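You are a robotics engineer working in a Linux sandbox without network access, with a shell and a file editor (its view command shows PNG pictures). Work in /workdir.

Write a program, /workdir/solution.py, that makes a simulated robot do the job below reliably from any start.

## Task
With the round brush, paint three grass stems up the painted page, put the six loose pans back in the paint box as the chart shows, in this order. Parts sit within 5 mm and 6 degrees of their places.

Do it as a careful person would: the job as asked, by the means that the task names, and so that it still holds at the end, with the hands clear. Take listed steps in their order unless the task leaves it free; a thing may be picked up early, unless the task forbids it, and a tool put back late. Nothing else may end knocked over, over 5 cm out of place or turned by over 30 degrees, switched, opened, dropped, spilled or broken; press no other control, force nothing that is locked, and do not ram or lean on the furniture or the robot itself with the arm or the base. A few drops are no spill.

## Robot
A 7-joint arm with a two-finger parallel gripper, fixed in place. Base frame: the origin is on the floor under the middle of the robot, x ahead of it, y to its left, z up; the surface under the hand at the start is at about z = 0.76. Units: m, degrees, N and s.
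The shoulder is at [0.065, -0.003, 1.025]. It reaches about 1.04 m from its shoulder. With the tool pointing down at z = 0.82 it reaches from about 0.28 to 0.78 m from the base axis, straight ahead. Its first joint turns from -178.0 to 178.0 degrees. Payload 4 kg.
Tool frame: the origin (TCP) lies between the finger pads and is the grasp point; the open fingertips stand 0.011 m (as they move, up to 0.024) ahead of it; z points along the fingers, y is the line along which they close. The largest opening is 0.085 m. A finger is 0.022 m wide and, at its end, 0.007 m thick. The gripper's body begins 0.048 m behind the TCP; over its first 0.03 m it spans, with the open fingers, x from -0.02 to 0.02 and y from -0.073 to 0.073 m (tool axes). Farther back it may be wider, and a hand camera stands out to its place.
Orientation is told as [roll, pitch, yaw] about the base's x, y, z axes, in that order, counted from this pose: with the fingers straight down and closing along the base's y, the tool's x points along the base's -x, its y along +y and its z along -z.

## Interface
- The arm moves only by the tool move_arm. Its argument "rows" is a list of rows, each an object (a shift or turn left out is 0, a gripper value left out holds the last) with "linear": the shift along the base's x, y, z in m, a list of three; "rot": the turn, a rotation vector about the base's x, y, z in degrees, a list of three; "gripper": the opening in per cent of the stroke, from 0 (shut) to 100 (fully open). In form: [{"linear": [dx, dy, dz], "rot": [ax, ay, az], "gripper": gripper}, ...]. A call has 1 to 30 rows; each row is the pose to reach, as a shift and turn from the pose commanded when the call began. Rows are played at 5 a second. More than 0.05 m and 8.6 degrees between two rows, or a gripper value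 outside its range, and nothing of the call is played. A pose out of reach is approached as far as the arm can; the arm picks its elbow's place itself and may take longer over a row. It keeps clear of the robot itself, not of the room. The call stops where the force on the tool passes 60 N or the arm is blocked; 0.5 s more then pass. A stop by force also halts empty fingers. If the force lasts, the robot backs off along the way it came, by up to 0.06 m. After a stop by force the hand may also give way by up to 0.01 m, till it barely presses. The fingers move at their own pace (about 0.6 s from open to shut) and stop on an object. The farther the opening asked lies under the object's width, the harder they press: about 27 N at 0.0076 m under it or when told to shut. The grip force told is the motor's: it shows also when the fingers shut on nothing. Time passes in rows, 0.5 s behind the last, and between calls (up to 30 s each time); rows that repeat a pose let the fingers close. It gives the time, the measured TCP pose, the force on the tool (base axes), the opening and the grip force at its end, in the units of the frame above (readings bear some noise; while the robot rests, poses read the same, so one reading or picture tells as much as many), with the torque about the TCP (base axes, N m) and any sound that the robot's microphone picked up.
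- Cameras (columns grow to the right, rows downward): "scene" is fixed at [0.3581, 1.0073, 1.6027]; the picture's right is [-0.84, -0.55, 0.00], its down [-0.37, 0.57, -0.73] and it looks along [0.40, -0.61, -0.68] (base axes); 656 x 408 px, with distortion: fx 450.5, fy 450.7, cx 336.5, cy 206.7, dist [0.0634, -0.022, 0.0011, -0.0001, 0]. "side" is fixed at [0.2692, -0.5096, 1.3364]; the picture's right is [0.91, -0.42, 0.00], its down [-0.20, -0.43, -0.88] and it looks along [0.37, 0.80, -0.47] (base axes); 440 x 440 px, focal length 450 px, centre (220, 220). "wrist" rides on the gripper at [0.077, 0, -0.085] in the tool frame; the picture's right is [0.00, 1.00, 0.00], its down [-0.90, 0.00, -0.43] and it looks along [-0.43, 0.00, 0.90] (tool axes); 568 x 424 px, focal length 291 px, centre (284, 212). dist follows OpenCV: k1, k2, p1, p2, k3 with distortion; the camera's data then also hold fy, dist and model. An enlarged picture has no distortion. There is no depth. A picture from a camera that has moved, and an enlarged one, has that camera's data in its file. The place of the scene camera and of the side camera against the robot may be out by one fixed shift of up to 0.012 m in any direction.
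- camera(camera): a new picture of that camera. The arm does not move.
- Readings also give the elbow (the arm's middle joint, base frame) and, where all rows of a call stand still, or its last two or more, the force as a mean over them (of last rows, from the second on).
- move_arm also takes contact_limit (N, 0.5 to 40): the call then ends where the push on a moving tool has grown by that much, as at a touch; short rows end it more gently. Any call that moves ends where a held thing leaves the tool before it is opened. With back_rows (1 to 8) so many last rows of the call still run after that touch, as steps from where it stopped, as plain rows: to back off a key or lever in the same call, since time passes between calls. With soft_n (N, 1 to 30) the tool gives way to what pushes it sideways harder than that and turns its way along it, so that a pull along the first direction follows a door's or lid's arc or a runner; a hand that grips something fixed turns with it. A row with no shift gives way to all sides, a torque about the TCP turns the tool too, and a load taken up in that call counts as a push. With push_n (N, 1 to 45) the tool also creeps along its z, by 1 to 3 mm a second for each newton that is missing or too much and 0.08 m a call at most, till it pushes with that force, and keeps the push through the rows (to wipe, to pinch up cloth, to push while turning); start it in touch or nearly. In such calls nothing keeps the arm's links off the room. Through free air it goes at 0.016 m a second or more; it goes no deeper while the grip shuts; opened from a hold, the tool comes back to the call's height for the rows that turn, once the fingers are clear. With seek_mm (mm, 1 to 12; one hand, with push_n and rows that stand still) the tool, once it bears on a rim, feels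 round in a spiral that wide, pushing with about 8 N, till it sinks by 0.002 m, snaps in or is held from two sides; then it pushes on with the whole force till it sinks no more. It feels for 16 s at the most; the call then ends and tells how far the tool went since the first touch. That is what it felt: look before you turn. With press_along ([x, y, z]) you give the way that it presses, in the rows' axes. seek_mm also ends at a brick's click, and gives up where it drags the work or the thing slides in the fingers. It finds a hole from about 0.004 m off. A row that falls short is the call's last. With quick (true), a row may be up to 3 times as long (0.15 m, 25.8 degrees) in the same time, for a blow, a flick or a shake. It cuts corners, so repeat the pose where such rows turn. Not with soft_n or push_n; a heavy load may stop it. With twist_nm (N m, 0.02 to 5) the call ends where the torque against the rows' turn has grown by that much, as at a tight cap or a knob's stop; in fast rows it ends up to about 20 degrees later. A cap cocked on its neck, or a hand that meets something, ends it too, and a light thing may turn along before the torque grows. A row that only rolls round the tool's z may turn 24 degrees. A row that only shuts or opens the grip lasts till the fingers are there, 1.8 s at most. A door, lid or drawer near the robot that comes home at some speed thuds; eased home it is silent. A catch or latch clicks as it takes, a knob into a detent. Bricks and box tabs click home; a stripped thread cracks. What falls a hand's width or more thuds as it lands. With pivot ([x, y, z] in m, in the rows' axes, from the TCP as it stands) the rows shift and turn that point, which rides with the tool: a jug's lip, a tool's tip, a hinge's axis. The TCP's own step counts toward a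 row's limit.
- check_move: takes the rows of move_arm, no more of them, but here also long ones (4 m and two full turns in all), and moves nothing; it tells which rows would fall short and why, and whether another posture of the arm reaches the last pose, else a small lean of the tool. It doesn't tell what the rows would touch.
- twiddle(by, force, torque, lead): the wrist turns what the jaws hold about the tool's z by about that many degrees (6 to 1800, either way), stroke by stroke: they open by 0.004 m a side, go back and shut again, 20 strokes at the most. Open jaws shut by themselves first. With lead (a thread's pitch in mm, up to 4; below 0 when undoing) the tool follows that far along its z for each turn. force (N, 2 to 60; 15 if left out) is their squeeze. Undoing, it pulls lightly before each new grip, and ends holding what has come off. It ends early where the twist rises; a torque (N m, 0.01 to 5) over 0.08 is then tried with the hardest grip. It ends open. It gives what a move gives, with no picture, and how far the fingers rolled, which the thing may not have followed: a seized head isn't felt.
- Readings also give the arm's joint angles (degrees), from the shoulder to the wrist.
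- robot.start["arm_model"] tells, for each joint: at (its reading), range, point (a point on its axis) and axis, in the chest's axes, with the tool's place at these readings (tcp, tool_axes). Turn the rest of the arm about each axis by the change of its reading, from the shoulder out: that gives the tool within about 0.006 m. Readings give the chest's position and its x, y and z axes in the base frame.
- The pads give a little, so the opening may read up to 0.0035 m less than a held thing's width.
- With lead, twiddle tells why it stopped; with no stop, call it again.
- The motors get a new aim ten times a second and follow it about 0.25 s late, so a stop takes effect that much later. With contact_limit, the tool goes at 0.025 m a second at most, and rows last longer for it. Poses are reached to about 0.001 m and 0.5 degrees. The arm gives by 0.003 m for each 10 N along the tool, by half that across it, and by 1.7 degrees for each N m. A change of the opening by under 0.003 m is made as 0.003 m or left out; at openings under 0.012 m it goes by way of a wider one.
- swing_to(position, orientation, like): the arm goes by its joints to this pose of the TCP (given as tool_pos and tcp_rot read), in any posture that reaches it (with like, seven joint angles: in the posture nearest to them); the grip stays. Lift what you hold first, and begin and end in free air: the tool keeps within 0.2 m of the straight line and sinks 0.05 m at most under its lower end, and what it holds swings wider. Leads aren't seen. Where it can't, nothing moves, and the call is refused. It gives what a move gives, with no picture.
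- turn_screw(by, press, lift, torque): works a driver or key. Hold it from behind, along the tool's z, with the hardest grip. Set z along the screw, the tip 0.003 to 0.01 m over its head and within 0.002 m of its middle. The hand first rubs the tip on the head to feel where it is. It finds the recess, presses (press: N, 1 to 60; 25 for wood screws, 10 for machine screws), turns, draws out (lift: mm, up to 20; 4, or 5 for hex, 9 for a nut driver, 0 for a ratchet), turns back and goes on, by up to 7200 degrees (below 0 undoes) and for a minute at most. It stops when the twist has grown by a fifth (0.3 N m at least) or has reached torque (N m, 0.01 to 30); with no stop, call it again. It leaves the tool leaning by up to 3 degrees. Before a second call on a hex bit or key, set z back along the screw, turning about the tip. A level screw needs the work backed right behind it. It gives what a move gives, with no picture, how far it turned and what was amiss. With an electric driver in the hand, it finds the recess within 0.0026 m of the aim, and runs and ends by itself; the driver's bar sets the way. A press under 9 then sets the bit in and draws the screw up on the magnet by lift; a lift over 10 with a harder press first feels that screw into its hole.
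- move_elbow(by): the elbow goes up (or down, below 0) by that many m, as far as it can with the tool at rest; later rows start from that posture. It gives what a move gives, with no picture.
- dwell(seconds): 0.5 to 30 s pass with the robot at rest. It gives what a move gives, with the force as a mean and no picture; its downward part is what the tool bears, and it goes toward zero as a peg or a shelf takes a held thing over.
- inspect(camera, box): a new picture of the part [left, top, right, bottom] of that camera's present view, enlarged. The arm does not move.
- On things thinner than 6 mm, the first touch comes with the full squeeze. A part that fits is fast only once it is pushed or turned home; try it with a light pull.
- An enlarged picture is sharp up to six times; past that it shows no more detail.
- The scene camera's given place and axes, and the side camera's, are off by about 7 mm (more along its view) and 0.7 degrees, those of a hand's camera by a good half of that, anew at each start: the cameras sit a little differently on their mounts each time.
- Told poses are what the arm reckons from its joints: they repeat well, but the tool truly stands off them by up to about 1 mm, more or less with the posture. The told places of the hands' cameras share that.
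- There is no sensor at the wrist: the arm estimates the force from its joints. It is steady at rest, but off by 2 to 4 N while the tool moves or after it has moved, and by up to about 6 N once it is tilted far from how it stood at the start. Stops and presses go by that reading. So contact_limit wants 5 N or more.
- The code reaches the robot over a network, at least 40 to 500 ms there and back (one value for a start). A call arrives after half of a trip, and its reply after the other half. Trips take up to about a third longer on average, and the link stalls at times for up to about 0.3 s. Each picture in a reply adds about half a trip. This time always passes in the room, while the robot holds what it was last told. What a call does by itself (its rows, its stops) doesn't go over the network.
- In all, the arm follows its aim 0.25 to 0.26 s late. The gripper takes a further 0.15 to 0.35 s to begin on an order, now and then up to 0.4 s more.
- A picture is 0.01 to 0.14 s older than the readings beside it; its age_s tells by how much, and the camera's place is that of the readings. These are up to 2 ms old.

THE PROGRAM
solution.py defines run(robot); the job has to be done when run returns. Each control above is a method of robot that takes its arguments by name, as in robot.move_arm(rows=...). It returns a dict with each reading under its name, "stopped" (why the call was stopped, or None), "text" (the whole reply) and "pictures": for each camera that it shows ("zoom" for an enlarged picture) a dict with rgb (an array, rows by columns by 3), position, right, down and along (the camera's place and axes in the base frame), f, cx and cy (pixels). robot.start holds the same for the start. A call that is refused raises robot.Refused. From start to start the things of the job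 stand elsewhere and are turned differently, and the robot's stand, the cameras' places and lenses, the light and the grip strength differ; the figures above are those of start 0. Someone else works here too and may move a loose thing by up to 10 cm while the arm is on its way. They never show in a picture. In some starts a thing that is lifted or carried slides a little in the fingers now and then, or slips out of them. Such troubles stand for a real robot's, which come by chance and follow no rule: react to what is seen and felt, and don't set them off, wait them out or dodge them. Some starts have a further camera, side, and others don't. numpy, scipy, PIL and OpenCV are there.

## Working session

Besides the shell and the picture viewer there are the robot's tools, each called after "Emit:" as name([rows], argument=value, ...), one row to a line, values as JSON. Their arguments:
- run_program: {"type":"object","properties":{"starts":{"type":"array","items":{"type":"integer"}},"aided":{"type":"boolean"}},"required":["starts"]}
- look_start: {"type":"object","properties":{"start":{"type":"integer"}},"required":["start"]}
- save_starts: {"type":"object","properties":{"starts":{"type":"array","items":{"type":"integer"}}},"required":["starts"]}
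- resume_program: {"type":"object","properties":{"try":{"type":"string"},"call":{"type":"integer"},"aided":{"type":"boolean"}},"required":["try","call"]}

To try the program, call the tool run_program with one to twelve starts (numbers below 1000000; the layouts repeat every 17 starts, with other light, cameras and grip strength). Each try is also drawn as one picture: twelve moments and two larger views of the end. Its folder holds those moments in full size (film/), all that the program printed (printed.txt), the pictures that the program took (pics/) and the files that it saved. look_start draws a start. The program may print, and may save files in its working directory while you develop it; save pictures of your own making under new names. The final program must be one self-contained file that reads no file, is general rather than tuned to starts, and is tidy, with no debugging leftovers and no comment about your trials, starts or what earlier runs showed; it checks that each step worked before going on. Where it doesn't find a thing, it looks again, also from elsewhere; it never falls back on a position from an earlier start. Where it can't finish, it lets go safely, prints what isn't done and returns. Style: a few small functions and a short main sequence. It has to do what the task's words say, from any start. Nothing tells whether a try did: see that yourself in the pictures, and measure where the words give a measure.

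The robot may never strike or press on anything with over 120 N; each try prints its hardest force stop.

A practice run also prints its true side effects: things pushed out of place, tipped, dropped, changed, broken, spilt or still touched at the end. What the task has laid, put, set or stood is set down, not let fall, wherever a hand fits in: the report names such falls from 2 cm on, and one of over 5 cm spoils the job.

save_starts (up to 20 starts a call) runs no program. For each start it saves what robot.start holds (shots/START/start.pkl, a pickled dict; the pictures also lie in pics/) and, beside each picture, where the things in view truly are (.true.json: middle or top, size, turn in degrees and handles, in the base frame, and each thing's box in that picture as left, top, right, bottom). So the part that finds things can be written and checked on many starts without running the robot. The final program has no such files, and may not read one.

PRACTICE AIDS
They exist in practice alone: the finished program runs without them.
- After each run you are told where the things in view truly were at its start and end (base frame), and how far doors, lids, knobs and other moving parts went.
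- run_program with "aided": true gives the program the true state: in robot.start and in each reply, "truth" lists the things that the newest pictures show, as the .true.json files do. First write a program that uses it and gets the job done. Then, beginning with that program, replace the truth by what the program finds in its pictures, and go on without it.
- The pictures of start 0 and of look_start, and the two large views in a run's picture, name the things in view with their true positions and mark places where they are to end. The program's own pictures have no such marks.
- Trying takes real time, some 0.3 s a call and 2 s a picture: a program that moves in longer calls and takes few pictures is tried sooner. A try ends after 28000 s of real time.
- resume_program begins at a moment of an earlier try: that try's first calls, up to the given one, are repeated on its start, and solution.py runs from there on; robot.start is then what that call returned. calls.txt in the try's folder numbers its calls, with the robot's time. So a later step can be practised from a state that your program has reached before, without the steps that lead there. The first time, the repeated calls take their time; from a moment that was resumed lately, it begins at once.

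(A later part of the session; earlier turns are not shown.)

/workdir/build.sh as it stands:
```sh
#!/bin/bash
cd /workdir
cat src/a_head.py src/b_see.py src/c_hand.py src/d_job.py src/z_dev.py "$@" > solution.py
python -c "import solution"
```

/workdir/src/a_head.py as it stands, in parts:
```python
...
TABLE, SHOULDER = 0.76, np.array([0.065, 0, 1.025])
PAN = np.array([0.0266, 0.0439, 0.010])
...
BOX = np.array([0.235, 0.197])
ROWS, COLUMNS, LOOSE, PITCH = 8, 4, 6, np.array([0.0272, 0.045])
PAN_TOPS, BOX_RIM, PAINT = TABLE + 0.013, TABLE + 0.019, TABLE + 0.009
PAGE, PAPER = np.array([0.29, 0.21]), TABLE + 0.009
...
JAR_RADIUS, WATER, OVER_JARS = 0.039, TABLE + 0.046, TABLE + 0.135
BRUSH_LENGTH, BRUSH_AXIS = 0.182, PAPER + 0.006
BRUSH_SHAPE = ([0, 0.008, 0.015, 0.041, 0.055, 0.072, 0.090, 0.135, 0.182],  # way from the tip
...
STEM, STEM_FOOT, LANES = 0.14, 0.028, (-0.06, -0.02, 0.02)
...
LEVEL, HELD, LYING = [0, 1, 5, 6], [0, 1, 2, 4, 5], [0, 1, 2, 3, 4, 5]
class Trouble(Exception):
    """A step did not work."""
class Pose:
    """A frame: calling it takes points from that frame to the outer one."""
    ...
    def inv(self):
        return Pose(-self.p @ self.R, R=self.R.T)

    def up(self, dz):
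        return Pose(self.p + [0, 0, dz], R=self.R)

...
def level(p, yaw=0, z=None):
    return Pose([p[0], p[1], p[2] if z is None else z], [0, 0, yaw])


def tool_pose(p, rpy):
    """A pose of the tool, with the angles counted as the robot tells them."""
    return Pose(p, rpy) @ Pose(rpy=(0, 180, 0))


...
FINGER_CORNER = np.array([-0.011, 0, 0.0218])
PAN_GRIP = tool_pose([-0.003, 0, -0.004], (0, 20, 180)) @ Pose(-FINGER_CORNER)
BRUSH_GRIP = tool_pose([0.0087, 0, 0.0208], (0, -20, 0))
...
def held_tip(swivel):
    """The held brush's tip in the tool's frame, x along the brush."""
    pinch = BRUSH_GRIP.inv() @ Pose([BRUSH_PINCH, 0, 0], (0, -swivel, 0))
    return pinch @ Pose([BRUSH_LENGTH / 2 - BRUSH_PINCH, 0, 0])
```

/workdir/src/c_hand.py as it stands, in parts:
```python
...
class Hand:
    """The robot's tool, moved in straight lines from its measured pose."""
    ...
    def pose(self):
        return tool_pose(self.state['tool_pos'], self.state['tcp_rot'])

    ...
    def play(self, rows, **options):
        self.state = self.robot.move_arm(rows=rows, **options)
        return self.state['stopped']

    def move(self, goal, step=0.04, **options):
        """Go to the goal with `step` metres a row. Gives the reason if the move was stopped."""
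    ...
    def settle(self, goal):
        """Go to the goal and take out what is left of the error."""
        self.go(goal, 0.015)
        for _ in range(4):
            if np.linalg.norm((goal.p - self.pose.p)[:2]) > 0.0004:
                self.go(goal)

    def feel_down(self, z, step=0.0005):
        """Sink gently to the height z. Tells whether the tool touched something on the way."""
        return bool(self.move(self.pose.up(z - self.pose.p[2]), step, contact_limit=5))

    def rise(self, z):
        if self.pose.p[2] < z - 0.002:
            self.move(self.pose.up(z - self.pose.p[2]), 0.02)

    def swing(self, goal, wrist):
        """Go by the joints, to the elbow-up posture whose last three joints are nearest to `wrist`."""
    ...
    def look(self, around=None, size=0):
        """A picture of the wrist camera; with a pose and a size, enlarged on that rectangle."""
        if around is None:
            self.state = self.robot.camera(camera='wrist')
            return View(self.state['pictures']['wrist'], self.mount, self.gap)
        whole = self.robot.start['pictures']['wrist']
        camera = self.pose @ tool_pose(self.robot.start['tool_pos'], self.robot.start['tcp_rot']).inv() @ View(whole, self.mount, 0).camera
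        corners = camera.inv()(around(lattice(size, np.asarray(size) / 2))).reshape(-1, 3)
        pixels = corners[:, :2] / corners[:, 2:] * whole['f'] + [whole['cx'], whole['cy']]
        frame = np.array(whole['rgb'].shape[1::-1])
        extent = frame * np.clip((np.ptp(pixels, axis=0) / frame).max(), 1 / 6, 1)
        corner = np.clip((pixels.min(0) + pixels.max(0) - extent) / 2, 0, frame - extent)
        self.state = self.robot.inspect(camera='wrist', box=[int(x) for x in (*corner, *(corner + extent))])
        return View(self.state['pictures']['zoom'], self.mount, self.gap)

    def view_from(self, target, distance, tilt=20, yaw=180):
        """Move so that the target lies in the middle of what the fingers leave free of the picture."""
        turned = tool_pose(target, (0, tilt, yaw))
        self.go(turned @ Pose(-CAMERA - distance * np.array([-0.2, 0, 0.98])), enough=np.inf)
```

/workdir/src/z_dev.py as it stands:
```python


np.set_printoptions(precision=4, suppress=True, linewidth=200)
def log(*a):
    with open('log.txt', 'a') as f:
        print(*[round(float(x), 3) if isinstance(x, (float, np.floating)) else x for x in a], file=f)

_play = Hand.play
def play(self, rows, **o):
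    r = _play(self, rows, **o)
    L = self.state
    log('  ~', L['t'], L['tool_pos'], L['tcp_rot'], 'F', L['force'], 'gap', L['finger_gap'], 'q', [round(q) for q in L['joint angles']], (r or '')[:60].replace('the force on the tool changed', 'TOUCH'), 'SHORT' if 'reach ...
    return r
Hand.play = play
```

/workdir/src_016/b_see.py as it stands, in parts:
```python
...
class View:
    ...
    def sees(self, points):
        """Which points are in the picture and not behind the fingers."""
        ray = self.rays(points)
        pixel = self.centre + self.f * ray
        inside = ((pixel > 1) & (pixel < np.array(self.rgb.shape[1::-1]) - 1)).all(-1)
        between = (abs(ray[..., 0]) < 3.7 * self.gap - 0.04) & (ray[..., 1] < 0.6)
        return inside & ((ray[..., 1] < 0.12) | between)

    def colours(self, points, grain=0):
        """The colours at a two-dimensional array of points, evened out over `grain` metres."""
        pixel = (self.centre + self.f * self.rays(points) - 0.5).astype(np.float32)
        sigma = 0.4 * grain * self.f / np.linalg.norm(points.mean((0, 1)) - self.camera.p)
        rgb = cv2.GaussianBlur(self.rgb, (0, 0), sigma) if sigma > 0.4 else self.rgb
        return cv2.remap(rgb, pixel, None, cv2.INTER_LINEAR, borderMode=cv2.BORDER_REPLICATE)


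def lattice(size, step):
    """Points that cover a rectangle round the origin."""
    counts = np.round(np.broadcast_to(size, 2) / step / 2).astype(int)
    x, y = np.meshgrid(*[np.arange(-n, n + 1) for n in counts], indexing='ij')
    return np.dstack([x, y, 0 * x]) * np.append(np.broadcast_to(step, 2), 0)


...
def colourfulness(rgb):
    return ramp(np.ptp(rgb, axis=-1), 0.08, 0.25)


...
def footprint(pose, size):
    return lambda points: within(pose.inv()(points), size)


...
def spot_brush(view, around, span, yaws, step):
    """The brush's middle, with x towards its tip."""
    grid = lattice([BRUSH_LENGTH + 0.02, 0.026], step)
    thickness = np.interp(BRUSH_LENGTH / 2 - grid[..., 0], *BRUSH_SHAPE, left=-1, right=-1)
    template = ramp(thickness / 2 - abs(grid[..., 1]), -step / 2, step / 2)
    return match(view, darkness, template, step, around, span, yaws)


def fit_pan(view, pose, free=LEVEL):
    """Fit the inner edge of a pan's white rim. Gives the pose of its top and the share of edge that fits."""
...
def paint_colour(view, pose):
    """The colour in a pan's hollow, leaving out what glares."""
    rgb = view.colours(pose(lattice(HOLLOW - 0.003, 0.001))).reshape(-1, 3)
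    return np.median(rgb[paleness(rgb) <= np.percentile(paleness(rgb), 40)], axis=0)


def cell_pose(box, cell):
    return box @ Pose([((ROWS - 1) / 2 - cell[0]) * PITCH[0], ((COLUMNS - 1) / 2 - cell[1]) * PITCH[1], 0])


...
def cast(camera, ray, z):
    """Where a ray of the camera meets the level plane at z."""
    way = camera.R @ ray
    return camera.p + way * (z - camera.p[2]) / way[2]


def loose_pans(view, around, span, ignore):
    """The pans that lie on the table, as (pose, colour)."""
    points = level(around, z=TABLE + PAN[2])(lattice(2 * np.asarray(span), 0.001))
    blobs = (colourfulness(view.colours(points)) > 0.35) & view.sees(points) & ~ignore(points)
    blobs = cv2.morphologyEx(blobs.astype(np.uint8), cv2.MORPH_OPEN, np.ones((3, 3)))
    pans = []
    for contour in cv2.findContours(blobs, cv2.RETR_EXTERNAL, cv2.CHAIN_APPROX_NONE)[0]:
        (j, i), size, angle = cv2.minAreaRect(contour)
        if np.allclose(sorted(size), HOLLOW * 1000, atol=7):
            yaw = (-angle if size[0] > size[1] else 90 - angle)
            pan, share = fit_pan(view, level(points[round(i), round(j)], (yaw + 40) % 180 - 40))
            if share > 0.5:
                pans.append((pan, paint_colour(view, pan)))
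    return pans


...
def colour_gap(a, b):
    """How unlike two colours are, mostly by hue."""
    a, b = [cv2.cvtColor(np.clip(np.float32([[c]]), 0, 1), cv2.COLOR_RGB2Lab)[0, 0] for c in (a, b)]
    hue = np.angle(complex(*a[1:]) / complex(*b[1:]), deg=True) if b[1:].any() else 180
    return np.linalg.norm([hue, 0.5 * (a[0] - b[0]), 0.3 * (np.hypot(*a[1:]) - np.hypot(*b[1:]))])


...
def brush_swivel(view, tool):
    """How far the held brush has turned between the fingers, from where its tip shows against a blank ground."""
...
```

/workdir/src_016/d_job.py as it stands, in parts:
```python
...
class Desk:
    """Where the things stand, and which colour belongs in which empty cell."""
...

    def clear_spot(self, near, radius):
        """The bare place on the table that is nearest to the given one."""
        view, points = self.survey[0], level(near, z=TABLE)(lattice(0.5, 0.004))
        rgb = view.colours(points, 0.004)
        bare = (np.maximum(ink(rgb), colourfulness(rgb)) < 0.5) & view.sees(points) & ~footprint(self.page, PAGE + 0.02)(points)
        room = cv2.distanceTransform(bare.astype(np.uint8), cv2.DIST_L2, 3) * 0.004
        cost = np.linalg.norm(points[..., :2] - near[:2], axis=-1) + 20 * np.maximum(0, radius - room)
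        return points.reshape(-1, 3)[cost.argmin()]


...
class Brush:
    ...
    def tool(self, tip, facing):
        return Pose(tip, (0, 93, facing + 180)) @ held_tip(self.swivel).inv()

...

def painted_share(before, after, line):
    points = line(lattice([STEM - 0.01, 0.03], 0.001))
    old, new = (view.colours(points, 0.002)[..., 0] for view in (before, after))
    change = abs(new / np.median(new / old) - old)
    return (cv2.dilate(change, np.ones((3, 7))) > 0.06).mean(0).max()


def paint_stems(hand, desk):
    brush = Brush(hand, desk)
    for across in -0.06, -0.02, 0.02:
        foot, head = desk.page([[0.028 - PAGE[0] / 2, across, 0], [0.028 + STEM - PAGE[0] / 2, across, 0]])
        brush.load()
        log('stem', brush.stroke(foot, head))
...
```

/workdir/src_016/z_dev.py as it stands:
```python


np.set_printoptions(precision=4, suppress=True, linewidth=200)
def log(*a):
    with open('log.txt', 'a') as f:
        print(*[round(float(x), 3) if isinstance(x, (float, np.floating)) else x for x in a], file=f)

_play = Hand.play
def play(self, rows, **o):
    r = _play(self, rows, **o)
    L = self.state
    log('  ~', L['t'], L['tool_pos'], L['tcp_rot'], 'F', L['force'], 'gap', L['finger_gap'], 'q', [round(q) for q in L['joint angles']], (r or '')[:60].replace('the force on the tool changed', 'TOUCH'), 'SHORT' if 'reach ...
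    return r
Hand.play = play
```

```bash
cd /workdir && python - <<'EOF'
s=open('src/d_job.py').read()
head=s[:s.index("    def clear_spot(self")].rstrip()+"\n"
new=head+'''
    def ground(self, point):
        """The height of what lies under a point."""
        if footprint(self.box, BOX)(point):
            return PAN_TOPS
        return PAPER if footprint(self.page, PAGE)(point) else TABLE


# ---------------------------------------------------------------- painting

def facing_out(towards, reach, z, tilt):
    """A pose of the tool that lies in the arm's own plane."""
    bearing = np.degrees(np.arctan2(towards[1], towards[0] - SHOULDER[0]))
    return level(SHOULDER, bearing, 0) @ tool_pose([reach, 0, z], (0, tilt, 180))


def bend_wrist(hand, desk, *tilts):
    """Over the box, go through poses from which the wrist can bend either way."""
    hand.rise(0.92)
    for tilt in tilts:
        hand.go(facing_out(desk.box.p, 0.58 + 0.002 * tilt, 0.975, tilt), enough=0.05)


def find_brush(hand, desk, places):
    """Look for the brush round the given places, and then further off."""
    for shift, distance in ((0, 0, 0), 0.33), ((-0.06, -0.06, 0), 0.45), ((0.06, 0, 0), 0.45):
        for near in places:
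            hand.view_from(near + shift, distance, 15, 195)
            view = hand.look()
            brush, score = spot_brush(view, level(near, z=PAPER + BRUSH_RADIUS), 0.18, range(0, 360, 4), 0.002)
            log('brush', brush.p, brush.yaw, score)
            if score > 0.7:
                ground = max(desk.ground(point) for point in brush([[-0.03, 0, 0], [0, 0, 0], [0.03, 0, 0]]))
                brush.p = cast(view.camera, view.camera.inv()(brush.p), ground + BRUSH_RADIUS)
                view = hand.look(brush, [0.24, 0.08])
                found = [spot_brush(view, brush, 0.03, np.arange(-3, 3.1, 0.5) + way, 0.0007) for way in (0, 180)]
                log('  ', [(b.p, b.yaw, s) for b, s in found])
                return max(found, key=lambda pair: pair[1])[0]
    raise Trouble('the round brush was not found')


def holds_brush(hand):
    return 0.006 < hand.gap < 0.015


class Brush:
    """The round brush: taken by its belly, held upright and moved by its tip."""

    def __init__(self, hand, desk):
        self.hand, self.desk, self.swivel = hand, desk, 0
        self.places, self.rest, self.blank = [desk.page([-PAGE[0] / 2, 0, 0])], None, {}

    def take(self):
        hand = self.hand
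        brush = find_brush(hand, self.desk, self.places)
        self.places.insert(0, brush.p)
        hand.swing(brush @ Pose([-0.09, 0, 0.14]) @ BRUSH_GRIP, (-20, 65, (brush.yaw + 160) % 360 - 360))
        hand.go(brush @ Pose([-0.01, 0, 0.06]) @ BRUSH_GRIP, enough=0.03)
        brush, score = spot_brush(hand.look(), brush, 0.02, np.arange(-4, 4.1, 0.5), 0.0007)
        log('brush again', brush.p, brush.yaw, score)
        if score < 0.7:
            raise Trouble('the brush is no longer where it was')
        self.rest, self.swivel = self.rest or brush, 0
        hand.grip(0.03)
        hand.go((brush @ BRUSH_GRIP).up(0.015))
        hand.feel_down((brush @ BRUSH_GRIP).p[2], 0.002)
        hand.grip(0)
        hand.rise(0.92)
        if not holds_brush(hand):
            raise Trouble('the brush could not be picked up')
        bend_wrist(hand, self.desk, 20, 73)

    def go(self, tip, facing=15, step=0.04):
        self.hand.go(Pose(tip, (0, 93, facing + 180)) @ held_tip(self.swivel).inv(), step)

    def check(self):
        """See how the brush sits in the fingers, over the bare table between the box and the jar."""
        hand = self.hand
        self.go([*(self.desk.jar.p + self.desk.green.p)[:2] / 2, OVER_JARS])
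        self.swivel = brush_swivel(hand.look(hand.pose @ held_tip(0) @ Pose(rpy=(0, 90, 0)), [0.08, 0.02]), hand.pose)
        if abs(self.swivel) > 15:
            raise Trouble('the brush has turned in the fingers')

    def touch(self, point, facing=15):
        """Set the tip down on a point; gives the height at which it met something."""
        self.go(point + [0, 0, 0.045], facing)
        if not self.hand.feel_down(self.hand.pose.p[2] - 0.037, 0.004):
            if not self.hand.feel_down(self.hand.pose.p[2] - 0.024):
                raise Trouble('the brush met nothing')
        z = (self.hand.pose @ held_tip(self.swivel)).p[2]
        log('touch', z - point[2])
        return z

    def rinse(self):
        """Swish the brush in the jar."""
        x, y, _ = self.desk.jar.p
        self.go([*self.desk.green.p[:2], OVER_JARS])
        self.check()
        self.go([x, y, OVER_JARS])
        self.go([x, y, WATER - 0.014], step=0.015)
        self.hand.play([{'linear': [0, 0.008 * np.sin(k * np.pi / 4), 0]} for k in range(1, 17)])
        self.go([x, y, OVER_JARS], step=0.02)
        self.check()

    def load(self):
        """Let the wet brush soak up green. It stands still there, so that the pans stay in place."""
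        x, y, _ = self.desk.green.p
        self.rinse()
        self.go([x, y, OVER_JARS])
        self.touch(np.array([x, y, PAINT]))
        self.hand.robot.dwell(seconds=12)
        self.hand.rise(self.hand.pose.p[2] + 0.05)

    def stroke(self, lane):
        """Draw a stem up the page; gives the share of it that shows afterwards."""
        line = self.desk.page @ Pose([STEM_FOOT + (STEM - PAGE[0]) / 2, lane, 0])
        foot, head, watch = line([[-STEM / 2, 0, 0], [STEM / 2, 0, 0], [-0.08 - STEM / 2, -0.13, 0.05]])
        self.go(watch, 70)
        blank = self.blank.setdefault(lane, self.hand.look(line, [STEM + 0.02, 0.04]))
        press = [0, 0, self.touch(foot, 75) - PAPER - 0.0014]
        self.go(foot + press, 75)
        self.go(head + press, 75, 0.006)
        self.hand.rise(self.hand.pose.p[2] + 0.04)
        self.go(watch, 70)
        share = painted_share(blank, self.hand.look(line, [STEM + 0.02, 0.04]), line)
        log('stem', share)
        return share

    def put_back(self):
        """Lay the brush where it lay at first; if it has left the fingers, note where."""
        hand = self.hand
        held, here = holds_brush(hand), hand.pose
        bend_wrist(hand, self.desk, *([73, 20] if here.R[2, 2] > -0.7 else [20]))
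        if held:
            lying = self.rest @ Pose([BRUSH_LENGTH / 2, 0, 0]) @ held_tip(self.swivel).inv()
            hand.go(lying @ Pose([0.07, 0, -0.12]), enough=0.05)
            hand.go(lying.up(0.03))
            hand.feel_down(lying.p[2], 0.001)
            hand.grip(0.03)
            hand.rise(0.92)
        else:
            self.places.insert(0, level(here.p, z=PAPER).p)
        hand.grip(0.085)


def paint_stems(hand, desk):
    """Paint a stem in each lane, going over faint ones again. Gives what is left undone."""
    brush, lanes, last = Brush(hand, desk), list(LANES), ''
    for _ in range(9):
        try:
            if not holds_brush(hand):
                brush.take()
            if not lanes:
                brush.rinse()
                brush.put_back()
                return []
            brush.load()
            if brush.stroke(lanes[0]) > 0.8:
                lanes.pop(0)
        except Trouble as trouble:
            log('TROUBLE', trouble)
            last = f' ({trouble})'
            with suppress(Trouble):
                brush.put_back()
    if holds_brush(hand):
        brush.put_back()
    return [f'{len(lanes)} stems are not painted{last}' if lanes else f'the brush may not be back{last}']


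# ---------------------------------------------------------------- putting the pans back

def stray_pans(hand, desk, near, distance):
    """Look down on a place; gives the pans on the table or on top of the box there, as (pose, colour)."""
    hand.view_from(near, distance, 0)
    view, in_box = hand.look(), footprint(desk.box, BOX + 0.01)
    return loose_pans(view, level(near, z=TABLE + PAN[2]), [0.2, 0.4], lambda points: ~in_box(points))


def sort_pans(hand, desk):
    """Which loose pan belongs in which empty cell, as {cell: (pose, colour)}."""
    cells, pans = [tuple(cell) for cell in np.argwhere(~desk.filled)], []
    for offset in (-0.21, 0), (-0.26, 0.18), (-0.26, -0.18), (-0.12, -0.2), (-0.12, 0.2):
        pans += [new for new in stray_pans(hand, desk, desk.box([*offset, 0]), 0.38)
                 if all(np.linalg.norm(new[0].p - pan.p) > 0.02 for pan, _ in pans)]
        if len(pans) >= len(cells):
            break
    gaps = np.array([[colour_gap(desk.chart[cell], colour) for _, colour in pans] for cell in cells])
    log(gaps.round())
    return {cells[i]: pans[j] for i, j in zip(*linear_sum_assignment(gaps))}


def find_pan(hand, desk, near, colour):
    for shift, distance in ((0, 0, 0), 0.30), ((-0.08, 0.08, 0), 0.38), ((0, -0.1, 0), 0.38):
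        pans = sorted((colour_gap(colour, seen), k, pan) for k, (pan, seen) in enumerate(stray_pans(hand, desk, near + shift, distance)))
        if pans and pans[0][0] < 12:
            return pans[0][2]
    raise Trouble('a loose pan was not found')


def holds_pan(hand):
    return abs(hand.gap - PAN[1]) < 0.003


def clear_of(tool, floors):
    """The tool's pose, moved up or down till its two fingertips just clear their floors."""
    tips = tool([FINGER_CORNER + [0, side * PAN[1] / 2, 0] for side in (1, -1)])
    return tool.up((np.asarray(floors) + 0.0007 - tips[:, 2]).max())


def take_pan(hand, pan, colour):
    """Grip a pan by the top of its ends and lift it. Gives the tool's pose in the pan's frame."""
    hand.go((pan @ PAN_GRIP).up(0.04))
    hand.grip(0.056)
    view = hand.look(pan, [0.05, 0.07])
    pan, share = fit_pan(view, pan)
    log('pan', pan.p, pan.yaw, share, colour_gap(colour, paint_colour(view, pan)))
    if share < 0.6 or colour_gap(colour, paint_colour(view, pan)) > 20:
        raise Trouble('a pan is no longer where it was')
    hand.go((pan @ PAN_GRIP).up(0.007), 0.02)
    hand.feel_down((pan @ PAN_GRIP).p[2], 0.002)
    hand.grip(PAN[1] - 0.008)
    grip = pan.inv() @ hand.pose
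    hand.rise(hand.pose.p[2] + 0.026)
    if not holds_pan(hand):
        raise Trouble('a pan could not be picked up')
    return grip


def see_grip(hand, grip):
    """How the held pan sits in the fingers now."""
    guess = hand.pose @ grip.inv()
    pan, share = fit_pan(hand.look(guess, [0.045, 0.06]), guess, HELD)
    off = PAN_GRIP @ hand.pose.inv() @ pan
    log('held', (off.p * 1000).round(2), Rotation.from_matrix(off.R).as_euler('xyz', degrees=True).round(1), share)
    if share < 0.5 or not holds_pan(hand):
        raise Trouble('a pan slipped in the fingers')
    return pan.inv() @ hand.pose


def free_place(view, desk, cell):
    """The middle of the room that the pans round a cell leave, and towards which end its column is open."""
    place = cell_pose(desk.box, cell)
    offset, open_end = np.zeros(3), 0
    for axis in 0, 1:
        sides = []
        for way in 1, -1:
            other = np.array(cell) - way * np.eye(2, dtype=int)[axis]
            if not 0 <= other[axis] < desk.filled.shape[axis]:
                continue
            if desk.filled[tuple(other)]:
                pan, share = fit_pan(view, cell_pose(desk.box, other))
                log('    ', axis, way, (place.inv()(pan.p)[:2] * 1000).round(1), round(pan.yaw, 1), round(share, 2))
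                sides.append(place.inv()(pan.p)[axis] - way * PITCH[axis] if share > 0.5 else 0)
            elif axis == 0:
                open_end = way
        offset[axis] = np.mean(sides or 0)
    return place @ Pose(offset), open_end


def seat_pan(hand, desk, cell, grip):
    """Lower the held pan into its cell. Where the next cell is empty too, go in there and close the column up."""
    place = cell_pose(desk.box, cell)
    hand.go(place @ Pose([-0.065, 0, 0.023]) @ grip, 0.03)
    place, open_end = free_place(hand.look(place, [0.085, 0.145]), desk, cell)
    wall = {0: 1, COLUMNS - 1: -1}.get(cell[1], 0)
    floors = [BOX_RIM if wall == side else PAN_TOPS for side in (-1, 1)]
    for dx, dy in (0, 0), (0, 0), (0, -6), (5, 0), (0, 6), (-5, 0), (0, -12), (0, 12):
        entry = place @ Pose([0.003 * open_end + dx / 1e4, dy / 1e4, 0], (7 * wall, 0, 0))
        hand.go((entry @ grip).up(0.018))
        grip = see_grip(hand, grip)
        hand.settle((entry @ grip).up(0.0115 + 0.003 * abs(wall)))
        low = clear_of(entry @ grip, floors)
        touched = hand.feel_down(low.p[2])
        before, grip = grip, see_grip(hand, grip)
        miss = (low @ before.inv()).inv() @ hand.pose @ grip.inv()
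        log('in', touched, (hand.pose.p - low.p) * 1000, miss.p * 1000, miss.tilt)
        if miss.p[2] < 0.002 and miss.tilt < 4:
            break
        hand.rise(hand.pose.p[2] + 0.008)
    else:
        raise Trouble('a pan does not go into its cell')
    if open_end:
        hand.move(Pose(hand.pose.p - 0.0046 * open_end * place.R[:, 0], R=hand.pose.R), 0.001)
    hand.grip(PAN[1] + 0.005)
    hand.rise(hand.pose.p[2] + 0.022)
    view = hand.look(place, [0.05, 0.07])
    for free in LEVEL, HELD, LYING:
        pan, share = fit_pan(view, place, free)
        log('seated', (place.inv()(pan.p) * 1000).round(1), round(pan.tilt, 1), round(pan.yaw - place.yaw, 1), share)


def lay_down(hand, pan):
    """Set a pan that is still held back on the table, and open the hand."""
    hand.rise(BOX_RIM + 0.04)
    if holds_pan(hand):
        hand.go((pan @ PAN_GRIP).up(0.035))
        hand.feel_down((pan @ PAN_GRIP).p[2], 0.001)
        hand.grip(0.056)
    hand.rise(0.86)
    hand.grip(0.085)


def put_pans_back(hand, desk):
    """Gives what is left undone."""
    bend_wrist(hand, desk, 20)
    for cell, (pan, colour) in sort_pans(hand, desk).items():
        log('cell', *cell)
        for _ in range(5):
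            try:
                seat_pan(hand, desk, cell, take_pan(hand, pan, colour))
                desk.filled[cell] = True
                break
            except Trouble as trouble:
                log('TROUBLE', trouble)
                lay_down(hand, pan)
                pan = find_pan(hand, desk, pan.p, colour)
    return [f'the pan of row {row + 1}, column {column + 1} is not in' for row, column in np.argwhere(~desk.filled)]


def run(robot):
    hand = Hand(robot)
    try:
        desk = Desk(hand)
        undone = paint_stems(hand, desk) + put_pans_back(hand, desk)
    except Trouble as trouble:
        undone = [str(trouble)]
        hand.look()
        robot.camera(camera='scene')
    hand.rise(0.95)
    print('Not done: ' + '; '.join(undone) if undone else 'Done.')
'''
open('src/d_job.py','w').write(new)
s=open('src/b_see.py').read()
s=s.replace('''def loose_pans(view, around, span, ignore):
    """The pans that lie on the table, as (pose, colour)."""
    points = level(around, z=TABLE + PAN[2])(lattice(2 * np.asarray(span), 0.001))
    blobs = (colourfulness(view.colours(points)) > 0.35) & view.sees(points) & ~ignore(points)''','''def loose_pans(view, plane, span, region):
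    """The pans whose tops lie in a region of a plane, as (pose, colour)."""
    points = plane(lattice(2 * np.asarray(span), 0.001))
    blobs = (colourfulness(view.colours(points)) > 0.35) & view.sees(points) & region(points)''')
s=s.rstrip()+'''


def painted_share(before, after, line):
    """The share of a stem's length along which the page has changed."""
    points = line(lattice([STEM - 0.01, 0.03], 0.001))
    old, new = (view.colours(points, 0.002)[..., 0] for view in (before, after))
    change = abs(new / np.median(new / old) - old)
    return (cv2.dilate(change, np.ones((3, 7))) > 0.06).mean(0).max()


'''
open('src/b_see.py','w').write(s)
s=open('src/a_head.py').read()
s=s.replace("BRUSH_LENGTH, BRUSH_AXIS = 0.182, PAPER + 0.006","BRUSH_LENGTH, BRUSH_RADIUS = 0.182, 0.006")
open('src/a_head.py','w').write(s)
s=open('src/c_hand.py').read()
s=s.replace("self.state = self.robot.camera(camera='wrist')","self.state = {**self.state, **self.robot.camera(camera='wrist')}")
s=s.replace("self.state = self.robot.inspect(camera='wrist', box=[int(x) for x in (*corner, *(corner + extent))])","self.state = {**self.state, **self.robot.inspect(camera='wrist', box=[int(x) for x in (*corner, *(corner + extent))])}")
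open('src/c_hand.py','w').write(s)
EOF
cat >> src/z_dev.py <<'EOF'

_look = Hand.look
def look(self, *a, **k):
    p = self.pose.p
    v = _look(self, *a, **k)
    log('  ~ look', self.state['t'], ((self.pose.p - p) * 1000).round(1))
    return v
Hand.look = look
EOF
./build.sh; grep -n "swing\|'q'" runs/016_start11/printed.txt | head -3; sed -n 1,40p runs/016_start11/printed.txt | cut -c1-200 | grep '~' | head -30
```

```text
  ~ 1.1 [0.5436, 0.0, 1.0085] [0.0, 0.0, 0.0] F [0.0, 0.0, 0.1] gap 0.0853 q [-30, 35, -53, 79, 28, 79, 157]  
  ~ 11.9 [0.6598, 0.2195, 1.14] [0.0, 25.0, 179.9] F [0.6, -0.5, -2.0] gap 0.0853 q [21, 30, -8, 56, 16, 73, -29]  
  ~ 14.8 [0.7116, 0.2354, 0.9708] [0.1, 4.9, 174.1] F [0.5, -0.7, -0.8] gap 0.0853 q [19, 58, -8, 26, 9, 91, -28]  
  ~ 17.4 [0.6329, 0.2437, 0.935] [-0.2, 29.8, 174.0] F [0.5, -1.8, -0.9] gap 0.0853 q [33, 33, 2, 90, 28, 36, -58]  
  ~ 20.5 [0.6925, 0.1568, 0.9509] [0.2, 22.5, -126.0] F [1.8, 1.3, -0.6] gap 0.0853 q [-18, 50, -52, 69, 28, 57, 26]  
  ~ 29.2 [0.781, 0.0655, 1.059] [-0.1, 34.9, -180.0] F [0.4, -0.7, -3.4] gap 0.0853 q [-8, 38, -30, 65, 32, 49, -25]  
  ~ 32.3 [0.7801, 0.2829, 1.2596] [0.1, 60.1, -159.8] F [3.2, -0.2, -0.6] gap 0.0853 q [5, 30, -33, 59, 36, 36, -22]  
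  ~ 37.7 [0.6471, 0.4542, 1.0782] [-0.1, 19.9, -167.0] F [1.0, -1.5, -0.3] gap 0.0853 q [40, 60, -27, 7, 35, 96, -28]  
  ~ 39.9 [0.6269, 0.4828, 1.0684] [0.1, 24.7, -168.8] F [2.1, -0.4, -0.6] gap 0.0853 q [40, 53, -26, 28, 37, 83, -40]  
  ~ 41.5 [0.5401, 0.4843, 0.9967] [0.2, 15.3, -165.0] F [1.2, 0.0, -0.7] gap 0.0853 q [38, 48, -30, 48, 34, 77, -47]  
  ~ 47.5 [0.6175, 0.419, 0.9357] [-0.1, -20.1, 91.4] F [1.2, -1.6, -1.9] gap 0.0853 q [36, 52, 17, 49, -33, 74, -106]  
  ~ 49.4 [0.6146, 0.4992, 0.8553] [0.3, -20.0, 91.7] F [1.7, 1.1, -1.2] gap 0.0853 q [40, 64, 17, 39, -34, 70, -112]  
  ~ 51.6 [0.6151, 0.4991, 0.8563] [0.1, -19.6, 91.8] F [2.1, 1.5, -1.6] gap 0.0304 q [40, 64, 17, 39, -34, 71, -113]  
  ~ 53.3 [0.614, 0.5096, 0.8091] [0.2, -20.0, 91.3] F [3.7, 0.8, -2.1] gap 0.0304 q [40, 67, 16, 40, -35, 66, -112]  
  ~ 55.4 [0.6143, 0.5096, 0.7962] [0.2, -20.0, 91.3] F [0.6, 0.7, -3.2] gap 0.0304 q [40, 68, 16, 41, -35, 64, -111]  
  ~ 57.4 [0.6143, 0.5095, 0.7963] [0.2, -20.0, 91.3] F [0.5, 0.8, -3.0] gap 0.0116 q [40, 68, 16, 41, -35, 64, -111]  
  ~ 59.4 [0.6146, 0.509, 0.9196] [0.3, -20.0, 91.3] F [2.8, 0.5, -2.9] gap 0.0116 q [40, 63, 17, 29, -33, 80, -118]  
  ~ 63.1 [0.6514, 0.2008, 0.9702] [-0.1, 19.9, -161.1] F [1.9, -0.9, -1.5] gap 0.0116 q [22, 33, 6, 79, -5, 48, 4]  
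  ~ 65.3 [0.7474, 0.231, 0.9804] [-0.1, 73.1, -161.5] F [2.8, -0.8, -1.0] gap 0.0116 q [12, 41, -9, 110, -3, -44, 8]  
  ~ 66.0 [0.7603, 0.2424, 0.976] [-0.4, 72.7, -165.2] F [0.6, 0.9, -2.2] gap 0.0116 q [17, 43, -7, 106, -12, -42, 11]  
  ~ 67.4 [0.8455, 0.1503, 0.9759] [-0.3, 73.2, -165.2] F [0.9, -0.5, -0.4] gap 0.0116 q [2, 48, -11, 94, 7, -34, 4]  
  ~ 68.9 [0.9328, 0.0582, 0.9763] [0.0, 71.3, -165.0] F [1.7, 0.5, -1.3] gap 0.0116 q [-13, 57, -22, 73, 28, -17, -4]  
  ~ 71.6 [0.9328, 0.0591, 0.8752] [0.2, 71.4, -164.9] F [0.9, 0.2, -1.8] gap 0.0116 q [-11, 66, -18, 73, 25, -27, -1]  
  ~ 75.4 [0.9336, 0.0588, 0.875] [0.2, 71.4, -164.9] F [1.9, 0.6, -1.4] gap 0.0116 q [-11, 66, -18, 73, 25, -27, -1]  
  ~ 77.9 [0.9329, 0.0586, 0.9765] [0.3, 71.6, -164.8] F [1.3, 0.6, -2.4] gap 0.0116 q [-13, 57, -22, 73, 27, -18, -4]  
  ~ 79.4 [0.846, 0.1505, 0.9767] [0.3, 71.6, -164.8] F [3.0, -0.7, 0.5] gap 0.0116 q [2, 47, -10, 93, 6, -31, 3]  
```

```bash
cd /workdir && sed -i 's/(brush.yaw + 160) % 360 - 360/(brush.yaw - 20) % 360 - 180/; s/0.18, range(0, 360, 4), 0.002/0.18, range(0, 180, 4), 0.002/' src/d_job.py && ./build.sh
```

```text
(no output)
```

Emit:
run_program(starts=[12,13,14,15,16,17])

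```text
start 12: the program ran to its end; ended at 536 s after 283 calls; force stops 0; side effects: none; picture: runs/019_start12/film.png
truly, at the start (base frame, m): round brush middle [0.514, 0.425, 0.775], turned 90.0 degrees; painted page middle [0.652, 0.431, 0.769], turned to -0.0 degrees (shut 0.0, open 180.0); orange paint pan middle [0.461, 0.074, 0.765], turned 25.0 degrees; scarlet paint pan middle [0.452, 0.301, 0.765], turned -9.0 degrees; olive green paint pan middle [0.475, 0.224, 0.765], turned 1.0 degrees; lemon yellow paint pan middle [0.442, 0.012, 0.765], turned -11.0 degrees; sky blue paint pan middle [0.445, 0.366, 0.765], turned 10.0 degrees; mint green paint pan middle [0.447, 0.152, 0.765], turned 11.0 degrees
truly, at the end (base frame, m): round brush middle [0.516, 0.424, 0.775], turned 90.0 degrees; painted page middle [0.652, 0.431, 0.769], turned to -0.0 degrees (shut 0.0, open 180.0); orange paint pan middle [0.716, 0.24, 0.768], turned -95.0 degrees; scarlet paint pan middle [0.688, 0.242, 0.768], turned -95.0 degrees; olive green paint pan middle [0.603, 0.204, 0.768], turned -95.0 degrees; lemon yellow paint pan middle [0.576, 0.207, 0.768], turned -95.0 degrees; sky blue paint pan middle [0.682, 0.151, 0.768], turned -95.0 degrees; mint green paint pan middle [0.654, 0.155, 0.768], turned -96.0 degrees; ochre yellow paint pan middle [0.548, 0.21, 0.768], turned -95.0 degrees; pine green paint pan middle [0.571, 0.162, 0.768], turned -95.0 degrees; rose madder paint pan middle [0.58, 0.254, 0.768], turned -95.0 degrees; forest green paint pan middle [0.544, 0.166, 0.768], turned -95.0 degrees; crimson paint pan middle [0.553, 0.255, 0.768], turned -95.0 degrees; carmine paint pan middle [0.607, 0.249, 0.768], turned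 -95.0 degrees; black paint pan middle [0.599, 0.159, 0.768], turned -95.0 degrees; moss green paint pan middle [0.63, 0.203, 0.768], turned -95.0 degrees
truly, parts that move: painted page turns from 0 (shut) to 180 (open) degrees: -0 at the start, -0 to -0 on the way, -0 at the end; water mister trigger turns from 0 (shut) to 20 (open) degrees: -0 at the start, -0 to -0 on the way, -0 at the end; sketchbook cover turns from 0 (shut) to 180 (open) degrees: 180 at the start, 180 to 180 on the way, 180 at the end
Done.

start 13: the program ran to its end; ended at 880 s after 617 calls; force stops 0; side effects: none; picture: runs/019_start13/film.png
truly, at the start (base frame, m): round brush middle [0.51, 0.37, 0.775], turned 90.0 degrees; painted page middle [0.648, 0.376, 0.769], turned to -0.0 degrees (shut 0.0, open 180.0); orange paint pan middle [0.476, 0.004, 0.765], turned -10.0 degrees; scarlet paint pan middle [0.466, 0.223, 0.765], turned -10.0 degrees; olive green paint pan middle [0.471, 0.165, 0.765], turned -2.0 degrees; lemon yellow paint pan middle [0.482, -0.047, 0.765], turned 4.0 degrees; sky blue paint pan middle [0.449, 0.301, 0.765], turned 28.0 degrees; mint green paint pan middle [0.475, 0.111, 0.765], turned -4.0 degrees; crimson paint pan middle [0.552, 0.205, 0.768], turned -95.0 degrees; ochre yellow paint pan middle [0.548, 0.161, 0.768], turned -95.0 degrees; forest green paint pan middle [0.544, 0.116, 0.768], turned -95.0 degrees; rose madder paint pan middle [0.579, 0.204, 0.768], turned -95.0 degrees; pine green paint pan middle [0.571, 0.112, 0.768], turned -95.0 degrees; white paint pan middle [0.54, 0.072, 0.768], turned -95.0 degrees; carmine paint pan middle [0.606, 0.199, 0.768], turned -95.0 degrees; blue grey paint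 pan middle [0.567, 0.067, 0.768], turned -95.0 degrees
truly, at the end (base frame, m): round brush middle [0.509, 0.371, 0.775], turned 90.0 degrees; painted page middle [0.649, 0.377, 0.769], turned to -0.0 degrees (shut 0.0, open 180.0); orange paint pan middle [0.718, 0.19, 0.768], turned -93.0 degrees; scarlet paint pan middle [0.69, 0.192, 0.768], turned -95.0 degrees; olive green paint pan middle [0.605, 0.155, 0.768], turned -95.0 degrees; lemon yellow paint pan middle [0.577, 0.158, 0.768], turned -95.0 degrees; sky blue paint pan middle [0.681, 0.102, 0.768], turned -96.0 degrees; mint green paint pan middle [0.392, 0.061, 0.765], turned -5.0 degrees; ochre yellow paint pan middle [0.549, 0.161, 0.768], turned -95.0 degrees; pine green paint pan middle [0.572, 0.112, 0.768], turned -95.0 degrees; rose madder paint pan middle [0.581, 0.204, 0.768], turned -95.0 degrees; carmine paint pan middle [0.608, 0.199, 0.768], turned -95.0 degrees; forest green paint pan middle [0.545, 0.116, 0.768], turned -95.0 degrees; crimson paint pan middle [0.553, 0.205, 0.768], turned -95.0 degrees; black paint pan middle [0.6, 0.11, 0.768], turned -96.0 degrees; moss green paint pan middle [0.632, 0.153, 0.768], turned -95.0 degrees
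truly, parts that move: painted page turns from 0 (shut) to 180 (open) degrees: -0 at the start, -0 to -0 on the way, -0 at the end; water mister trigger turns from 0 (shut) to 20 (open) degrees: -0 at the start, -0 to -0 on the way, -0 at the end
Not done: the pan of row 4, column 3 is not in

start 14: the program ran to its end; ended at 974 s after 627 calls; force stops 0; side effects: none; picture: runs/019_start14/film.png
truly, at the start (base frame, m): round brush middle [0.566, 0.549, 0.775], turned 88.0 degrees; painted page middle [0.705, 0.549, 0.769], turned to -0.0 degrees (shut 0.0, open 180.0); orange paint pan middle [0.526, 0.171, 0.765], turned 13.0 degrees; scarlet paint pan middle [0.495, 0.41, 0.765], turned 13.0 degrees; olive green paint pan middle [0.514, 0.302, 0.765], turned -2.0 degrees; lemon yellow paint pan middle [0.509, 0.101, 0.765], turned -20.0 degrees; sky blue paint pan middle [0.519, 0.46, 0.765], turned -6.0 degrees; mint green paint pan middle [0.523, 0.247, 0.765], turned -11.0 degrees; postcard block middle [0.615, 0.005, 0.764], turned -94.0 degrees; mop brush middle [0.688, 0.098, 0.765], turned 1.0 degrees; flat wash brush middle [0.68, 0.125, 0.766], turned -2.0 degrees; white paint pan middle [0.59, 0.222, 0.768], turned -95.0 degrees; blue grey paint pan middle [0.617, 0.217, 0.768], turned -95.0 degrees; raw umber paint pan middle [0.644, 0.215, 0.768], turned -95.0 degrees; burnt sienna paint pan middle [0.671, 0.212, 0.768], turned -95.0 degrees; forest green paint pan middle [0.594, 0.266, 0.768], turned -95.0 degrees
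truly, at the end (base frame, m): round brush middle [0.567, 0.549, 0.775], turned 87.0 degrees; painted page middle [0.705, 0.549, 0.769], turned to -0.0 degrees (shut 0.0, open 180.0); orange paint pan middle [0.768, 0.339, 0.768], turned -93.0 degrees; scarlet paint pan middle [0.497, 0.407, 0.765], turned 13.0 degrees; olive green paint pan middle [0.656, 0.305, 0.768], turned -95.0 degrees; lemon yellow paint pan middle [0.626, 0.31, 0.768], turned -95.0 degrees; sky blue paint pan middle [0.733, 0.252, 0.768], turned -96.0 degrees; mint green paint pan middle [0.707, 0.255, 0.768], turned -96.0 degrees; ochre yellow paint pan middle [0.599, 0.312, 0.768], turned -95.0 degrees; rose madder paint pan middle [0.631, 0.355, 0.768], turned -95.0 degrees; pine green paint pan middle [0.623, 0.264, 0.768], turned -95.0 degrees; carmine paint pan middle [0.658, 0.349, 0.768], turned -94.0 degrees; crimson paint pan middle [0.603, 0.357, 0.768], turned -95.0 degrees; forest green paint pan middle [0.595, 0.268, 0.768], turned -95.0 degrees; black paint pan middle [0.653, 0.261, 0.768], turned -96.0 degrees; moss green paint pan middle [0.683, 0.305, 0.768], turned -95.0 degrees
truly, parts that move: painted page turns from 0 (shut) to 180 (open) degrees: -0 at the start, -0 to -0 on the way, -0 at the end; sketchbook cover turns from 0 (shut) to 180 (open) degrees: 180 at the start, 180 to 180 on the way, 180 at the end; water mister trigger turns from 0 (shut) to 20 (open) degrees: -0 at the start, -0 to -0 on the way, -0 at the end
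Not done: the pan of row 3, column 1 is not in

start 15: the program ran to its end; ended at 488 s after 255 calls; force stops 0; side effects: none; picture: runs/019_start15/film.png
truly, at the start (base frame, m): round brush middle [0.532, 0.516, 0.775], turned 88.0 degrees; painted page middle [0.671, 0.516, 0.769], turned to -0.0 degrees (shut 0.0, open 180.0); orange paint pan middle [0.447, 0.14, 0.765], turned -4.0 degrees; scarlet paint pan middle [0.444, 0.323, 0.765], turned -11.0 degrees; olive green paint pan middle [0.47, 0.26, 0.765], turned 23.0 degrees; lemon yellow paint pan middle [0.454, 0.057, 0.765], turned 13.0 degrees; sky blue paint pan middle [0.481, 0.399, 0.765], turned 30.0 degrees; mint green paint pan middle [0.474, 0.205, 0.765], turned 17.0 degrees; postcard block middle [0.565, -0.045, 0.764], turned -94.0 degrees; white paint pan middle [0.54, 0.172, 0.768], turned -95.0 degrees; blue grey paint pan middle [0.567, 0.167, 0.768], turned -95.0 degrees; flat wash brush middle [0.63, 0.075, 0.766], turned -2.0 degrees; mop brush middle [0.638, 0.048, 0.765], turned 1.0 degrees; raw umber paint pan middle [0.594, 0.165, 0.768], turned -95.0 degrees; forest green paint pan middle [0.544, 0.216, 0.768], turned -95.0 degrees; burnt sienna paint pan middle [0.621, 0.162, 0.768], turned -95.0 degrees
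truly, at the end (base frame, m): round brush middle [0.533, 0.515, 0.775], turned 88.0 degrees; painted page middle [0.671, 0.516, 0.769], turned to -0.0 degrees (shut 0.0, open 180.0); orange paint pan middle [0.717, 0.29, 0.768], turned -95.0 degrees; scarlet paint pan middle [0.69, 0.293, 0.768], turned -95.0 degrees; olive green paint pan middle [0.604, 0.255, 0.768], turned -95.0 degrees; lemon yellow paint pan middle [0.576, 0.258, 0.768], turned -96.0 degrees; sky blue paint pan middle [0.681, 0.203, 0.768], turned -96.0 degrees; mint green paint pan middle [0.654, 0.206, 0.768], turned -95.0 degrees; ochre yellow paint pan middle [0.549, 0.261, 0.768], turned -95.0 degrees; rose madder paint pan middle [0.58, 0.302, 0.768], turned -95.0 degrees; pine green paint pan middle [0.572, 0.214, 0.768], turned -96.0 degrees; forest green paint pan middle [0.545, 0.216, 0.768], turned -95.0 degrees; carmine paint pan middle [0.609, 0.299, 0.768], turned -95.0 degrees; crimson paint pan middle [0.553, 0.305, 0.768], turned -95.0 degrees; black paint pan middle [0.599, 0.21, 0.768], turned -95.0 degrees; moss green paint pan middle [0.632, 0.254, 0.768], turned -97.0 degrees
truly, parts that move: painted page turns from 0 (shut) to 180 (open) degrees: -0 at the start, -0 to -0 on the way, -0 at the end; sketchbook cover turns from 0 (shut) to 180 (open) degrees: 180 at the start, 180 to 180 on the way, 180 at the end; water mister trigger turns from 0 (shut) to 20 (open) degrees: -0 at the start, -0 to -0 on the way, -0 at the end
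Done.

start 16: the program ran to its end; ended at 1000 s after 646 calls; force stops 0; side effects: none; picture: runs/019_start16/film.png
truly, at the start (base frame, m): round brush middle [0.633, 0.436, 0.775], turned 89.0 degrees; painted page middle [0.771, 0.438, 0.769], turned to -0.0 degrees (shut 0.0, open 180.0); orange paint pan middle [0.557, 0.05, 0.765], turned 15.0 degrees; scarlet paint pan middle [0.558, 0.293, 0.765], turned 3.0 degrees; olive green paint pan middle [0.575, 0.239, 0.765], turned -1.0 degrees; lemon yellow paint pan middle [0.543, -0.009, 0.765], turned 0.0 degrees; sky blue paint pan middle [0.581, 0.371, 0.765], turned 8.0 degrees; mint green paint pan middle [0.579, 0.155, 0.765], turned -8.0 degrees
truly, at the end (base frame, m): round brush middle [0.632, 0.435, 0.775], turned 89.0 degrees; painted page middle [0.771, 0.438, 0.769], turned to -0.0 degrees (shut 0.0, open 180.0); orange paint pan middle [0.819, 0.24, 0.768], turned -97.0 degrees; scarlet paint pan middle [0.792, 0.244, 0.768], turned -97.0 degrees; olive green paint pan middle [0.703, 0.206, 0.768], turned -99.0 degrees; lemon yellow paint pan middle [0.542, -0.011, 0.765], turned 1.0 degrees; sky blue paint pan middle [0.783, 0.153, 0.768], turned -95.0 degrees; mint green paint pan middle [0.755, 0.157, 0.768], turned -96.0 degrees; postcard block middle [0.665, -0.095, 0.764], turned -94.0 degrees; white paint pan middle [0.642, 0.124, 0.768], turned -95.0 degrees; forest green paint pan middle [0.646, 0.168, 0.768], turned -96.0 degrees; flat wash brush middle [0.73, 0.025, 0.766], turned -2.0 degrees; mop brush middle [0.738, -0.002, 0.765], turned 1.0 degrees; pine green paint pan middle [0.673, 0.164, 0.768], turned -96.0 degrees; black paint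 pan middle [0.7, 0.161, 0.768], turned -96.0 degrees; pink paint pan middle [0.75, 0.109, 0.768], turned -95.0 degrees
truly, parts that move: painted page turns from 0 (shut) to 180 (open) degrees: -0 at the start, -0 to -0 on the way, -0 at the end; water mister trigger turns from 0 (shut) to 20 (open) degrees: -0 at the start, -0 to -0 on the way, -0 at the end
Not done: the pan of row 7, column 2 is not in

start 17: the program ran to its end; ended at 425 s after 224 calls; force stops 0; side effects: none; picture: runs/019_start17/film.png
truly, at the start (base frame, m): round brush middle [0.621, 0.456, 0.775], turned 92.0 degrees; painted page middle [0.759, 0.466, 0.769], turned to -0.0 degrees (shut 0.0, open 180.0); orange paint pan middle [0.573, 0.05, 0.765], turned 12.0 degrees; scarlet paint pan middle [0.548, 0.296, 0.765], turned -12.0 degrees; olive green paint pan middle [0.566, 0.225, 0.765], turned -17.0 degrees; lemon yellow paint pan middle [0.545, -0.017, 0.765], turned 3.0 degrees; sky blue paint pan middle [0.547, 0.358, 0.765], turned -24.0 degrees; mint green paint pan middle [0.581, 0.135, 0.765], turned -4.0 degrees; crimson paint pan middle [0.652, 0.255, 0.768], turned -95.0 degrees; ochre yellow paint pan middle [0.648, 0.211, 0.768], turned -95.0 degrees; forest green paint pan middle [0.644, 0.166, 0.768], turned -95.0 degrees; rose madder paint pan middle [0.679, 0.254, 0.768], turned -95.0 degrees; white paint pan middle [0.64, 0.122, 0.768], turned -95.0 degrees; pine green paint pan middle [0.671, 0.162, 0.768], turned -95.0 degrees; carmine paint pan middle [0.706, 0.249, 0.768], turned -95.0 degrees; blue grey paint pan middle [0.667, 0.117, 0.768], turned -95.0 degrees
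truly, at the end (base frame, m): round brush middle [0.621, 0.463, 0.775], turned 92.0 degrees; painted page middle [0.759, 0.466, 0.769], turned to -0.0 degrees (shut 0.0, open 180.0); orange paint pan middle [0.816, 0.241, 0.768], turned -95.0 degrees; scarlet paint pan middle [0.788, 0.244, 0.768], turned -95.0 degrees; olive green paint pan middle [0.692, 0.207, 0.768], turned -100.0 degrees; lemon yellow paint pan middle [0.545, -0.017, 0.765], turned 3.0 degrees; sky blue paint pan middle [0.781, 0.151, 0.768], turned -95.0 degrees; mint green paint pan middle [0.754, 0.157, 0.768], turned -95.0 degrees; white paint pan middle [0.641, 0.122, 0.768], turned -95.0 degrees; forest green paint pan middle [0.645, 0.166, 0.768], turned -95.0 degrees; blue grey paint pan middle [0.668, 0.118, 0.768], turned -95.0 degrees; pine green paint pan middle [0.671, 0.161, 0.768], turned -95.0 degrees; ochre yellow paint pan middle [0.649, 0.211, 0.768], turned -95.0 degrees; raw umber paint pan middle [0.695, 0.116, 0.768], turned -95.0 degrees; black paint pan middle [0.699, 0.159, 0.768], turned -96.0 degrees; crimson paint pan middle [0.653, 0.256, 0.768], turned -95.0 degrees
truly, parts that move: painted page turns from 0 (shut) to 180 (open) degrees: -0 at the start, -0 to -0 on the way, -0 at the end; sketchbook cover turns from 0 (shut) to 180 (open) degrees: 180 at the start, 180 to 180 on the way, 180 at the end; water mister trigger turns from 0 (shut) to 20 (open) degrees: -0 at the start, -0 to -0 on the way, -0 at the end
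Not done: a loose pan was not found
```

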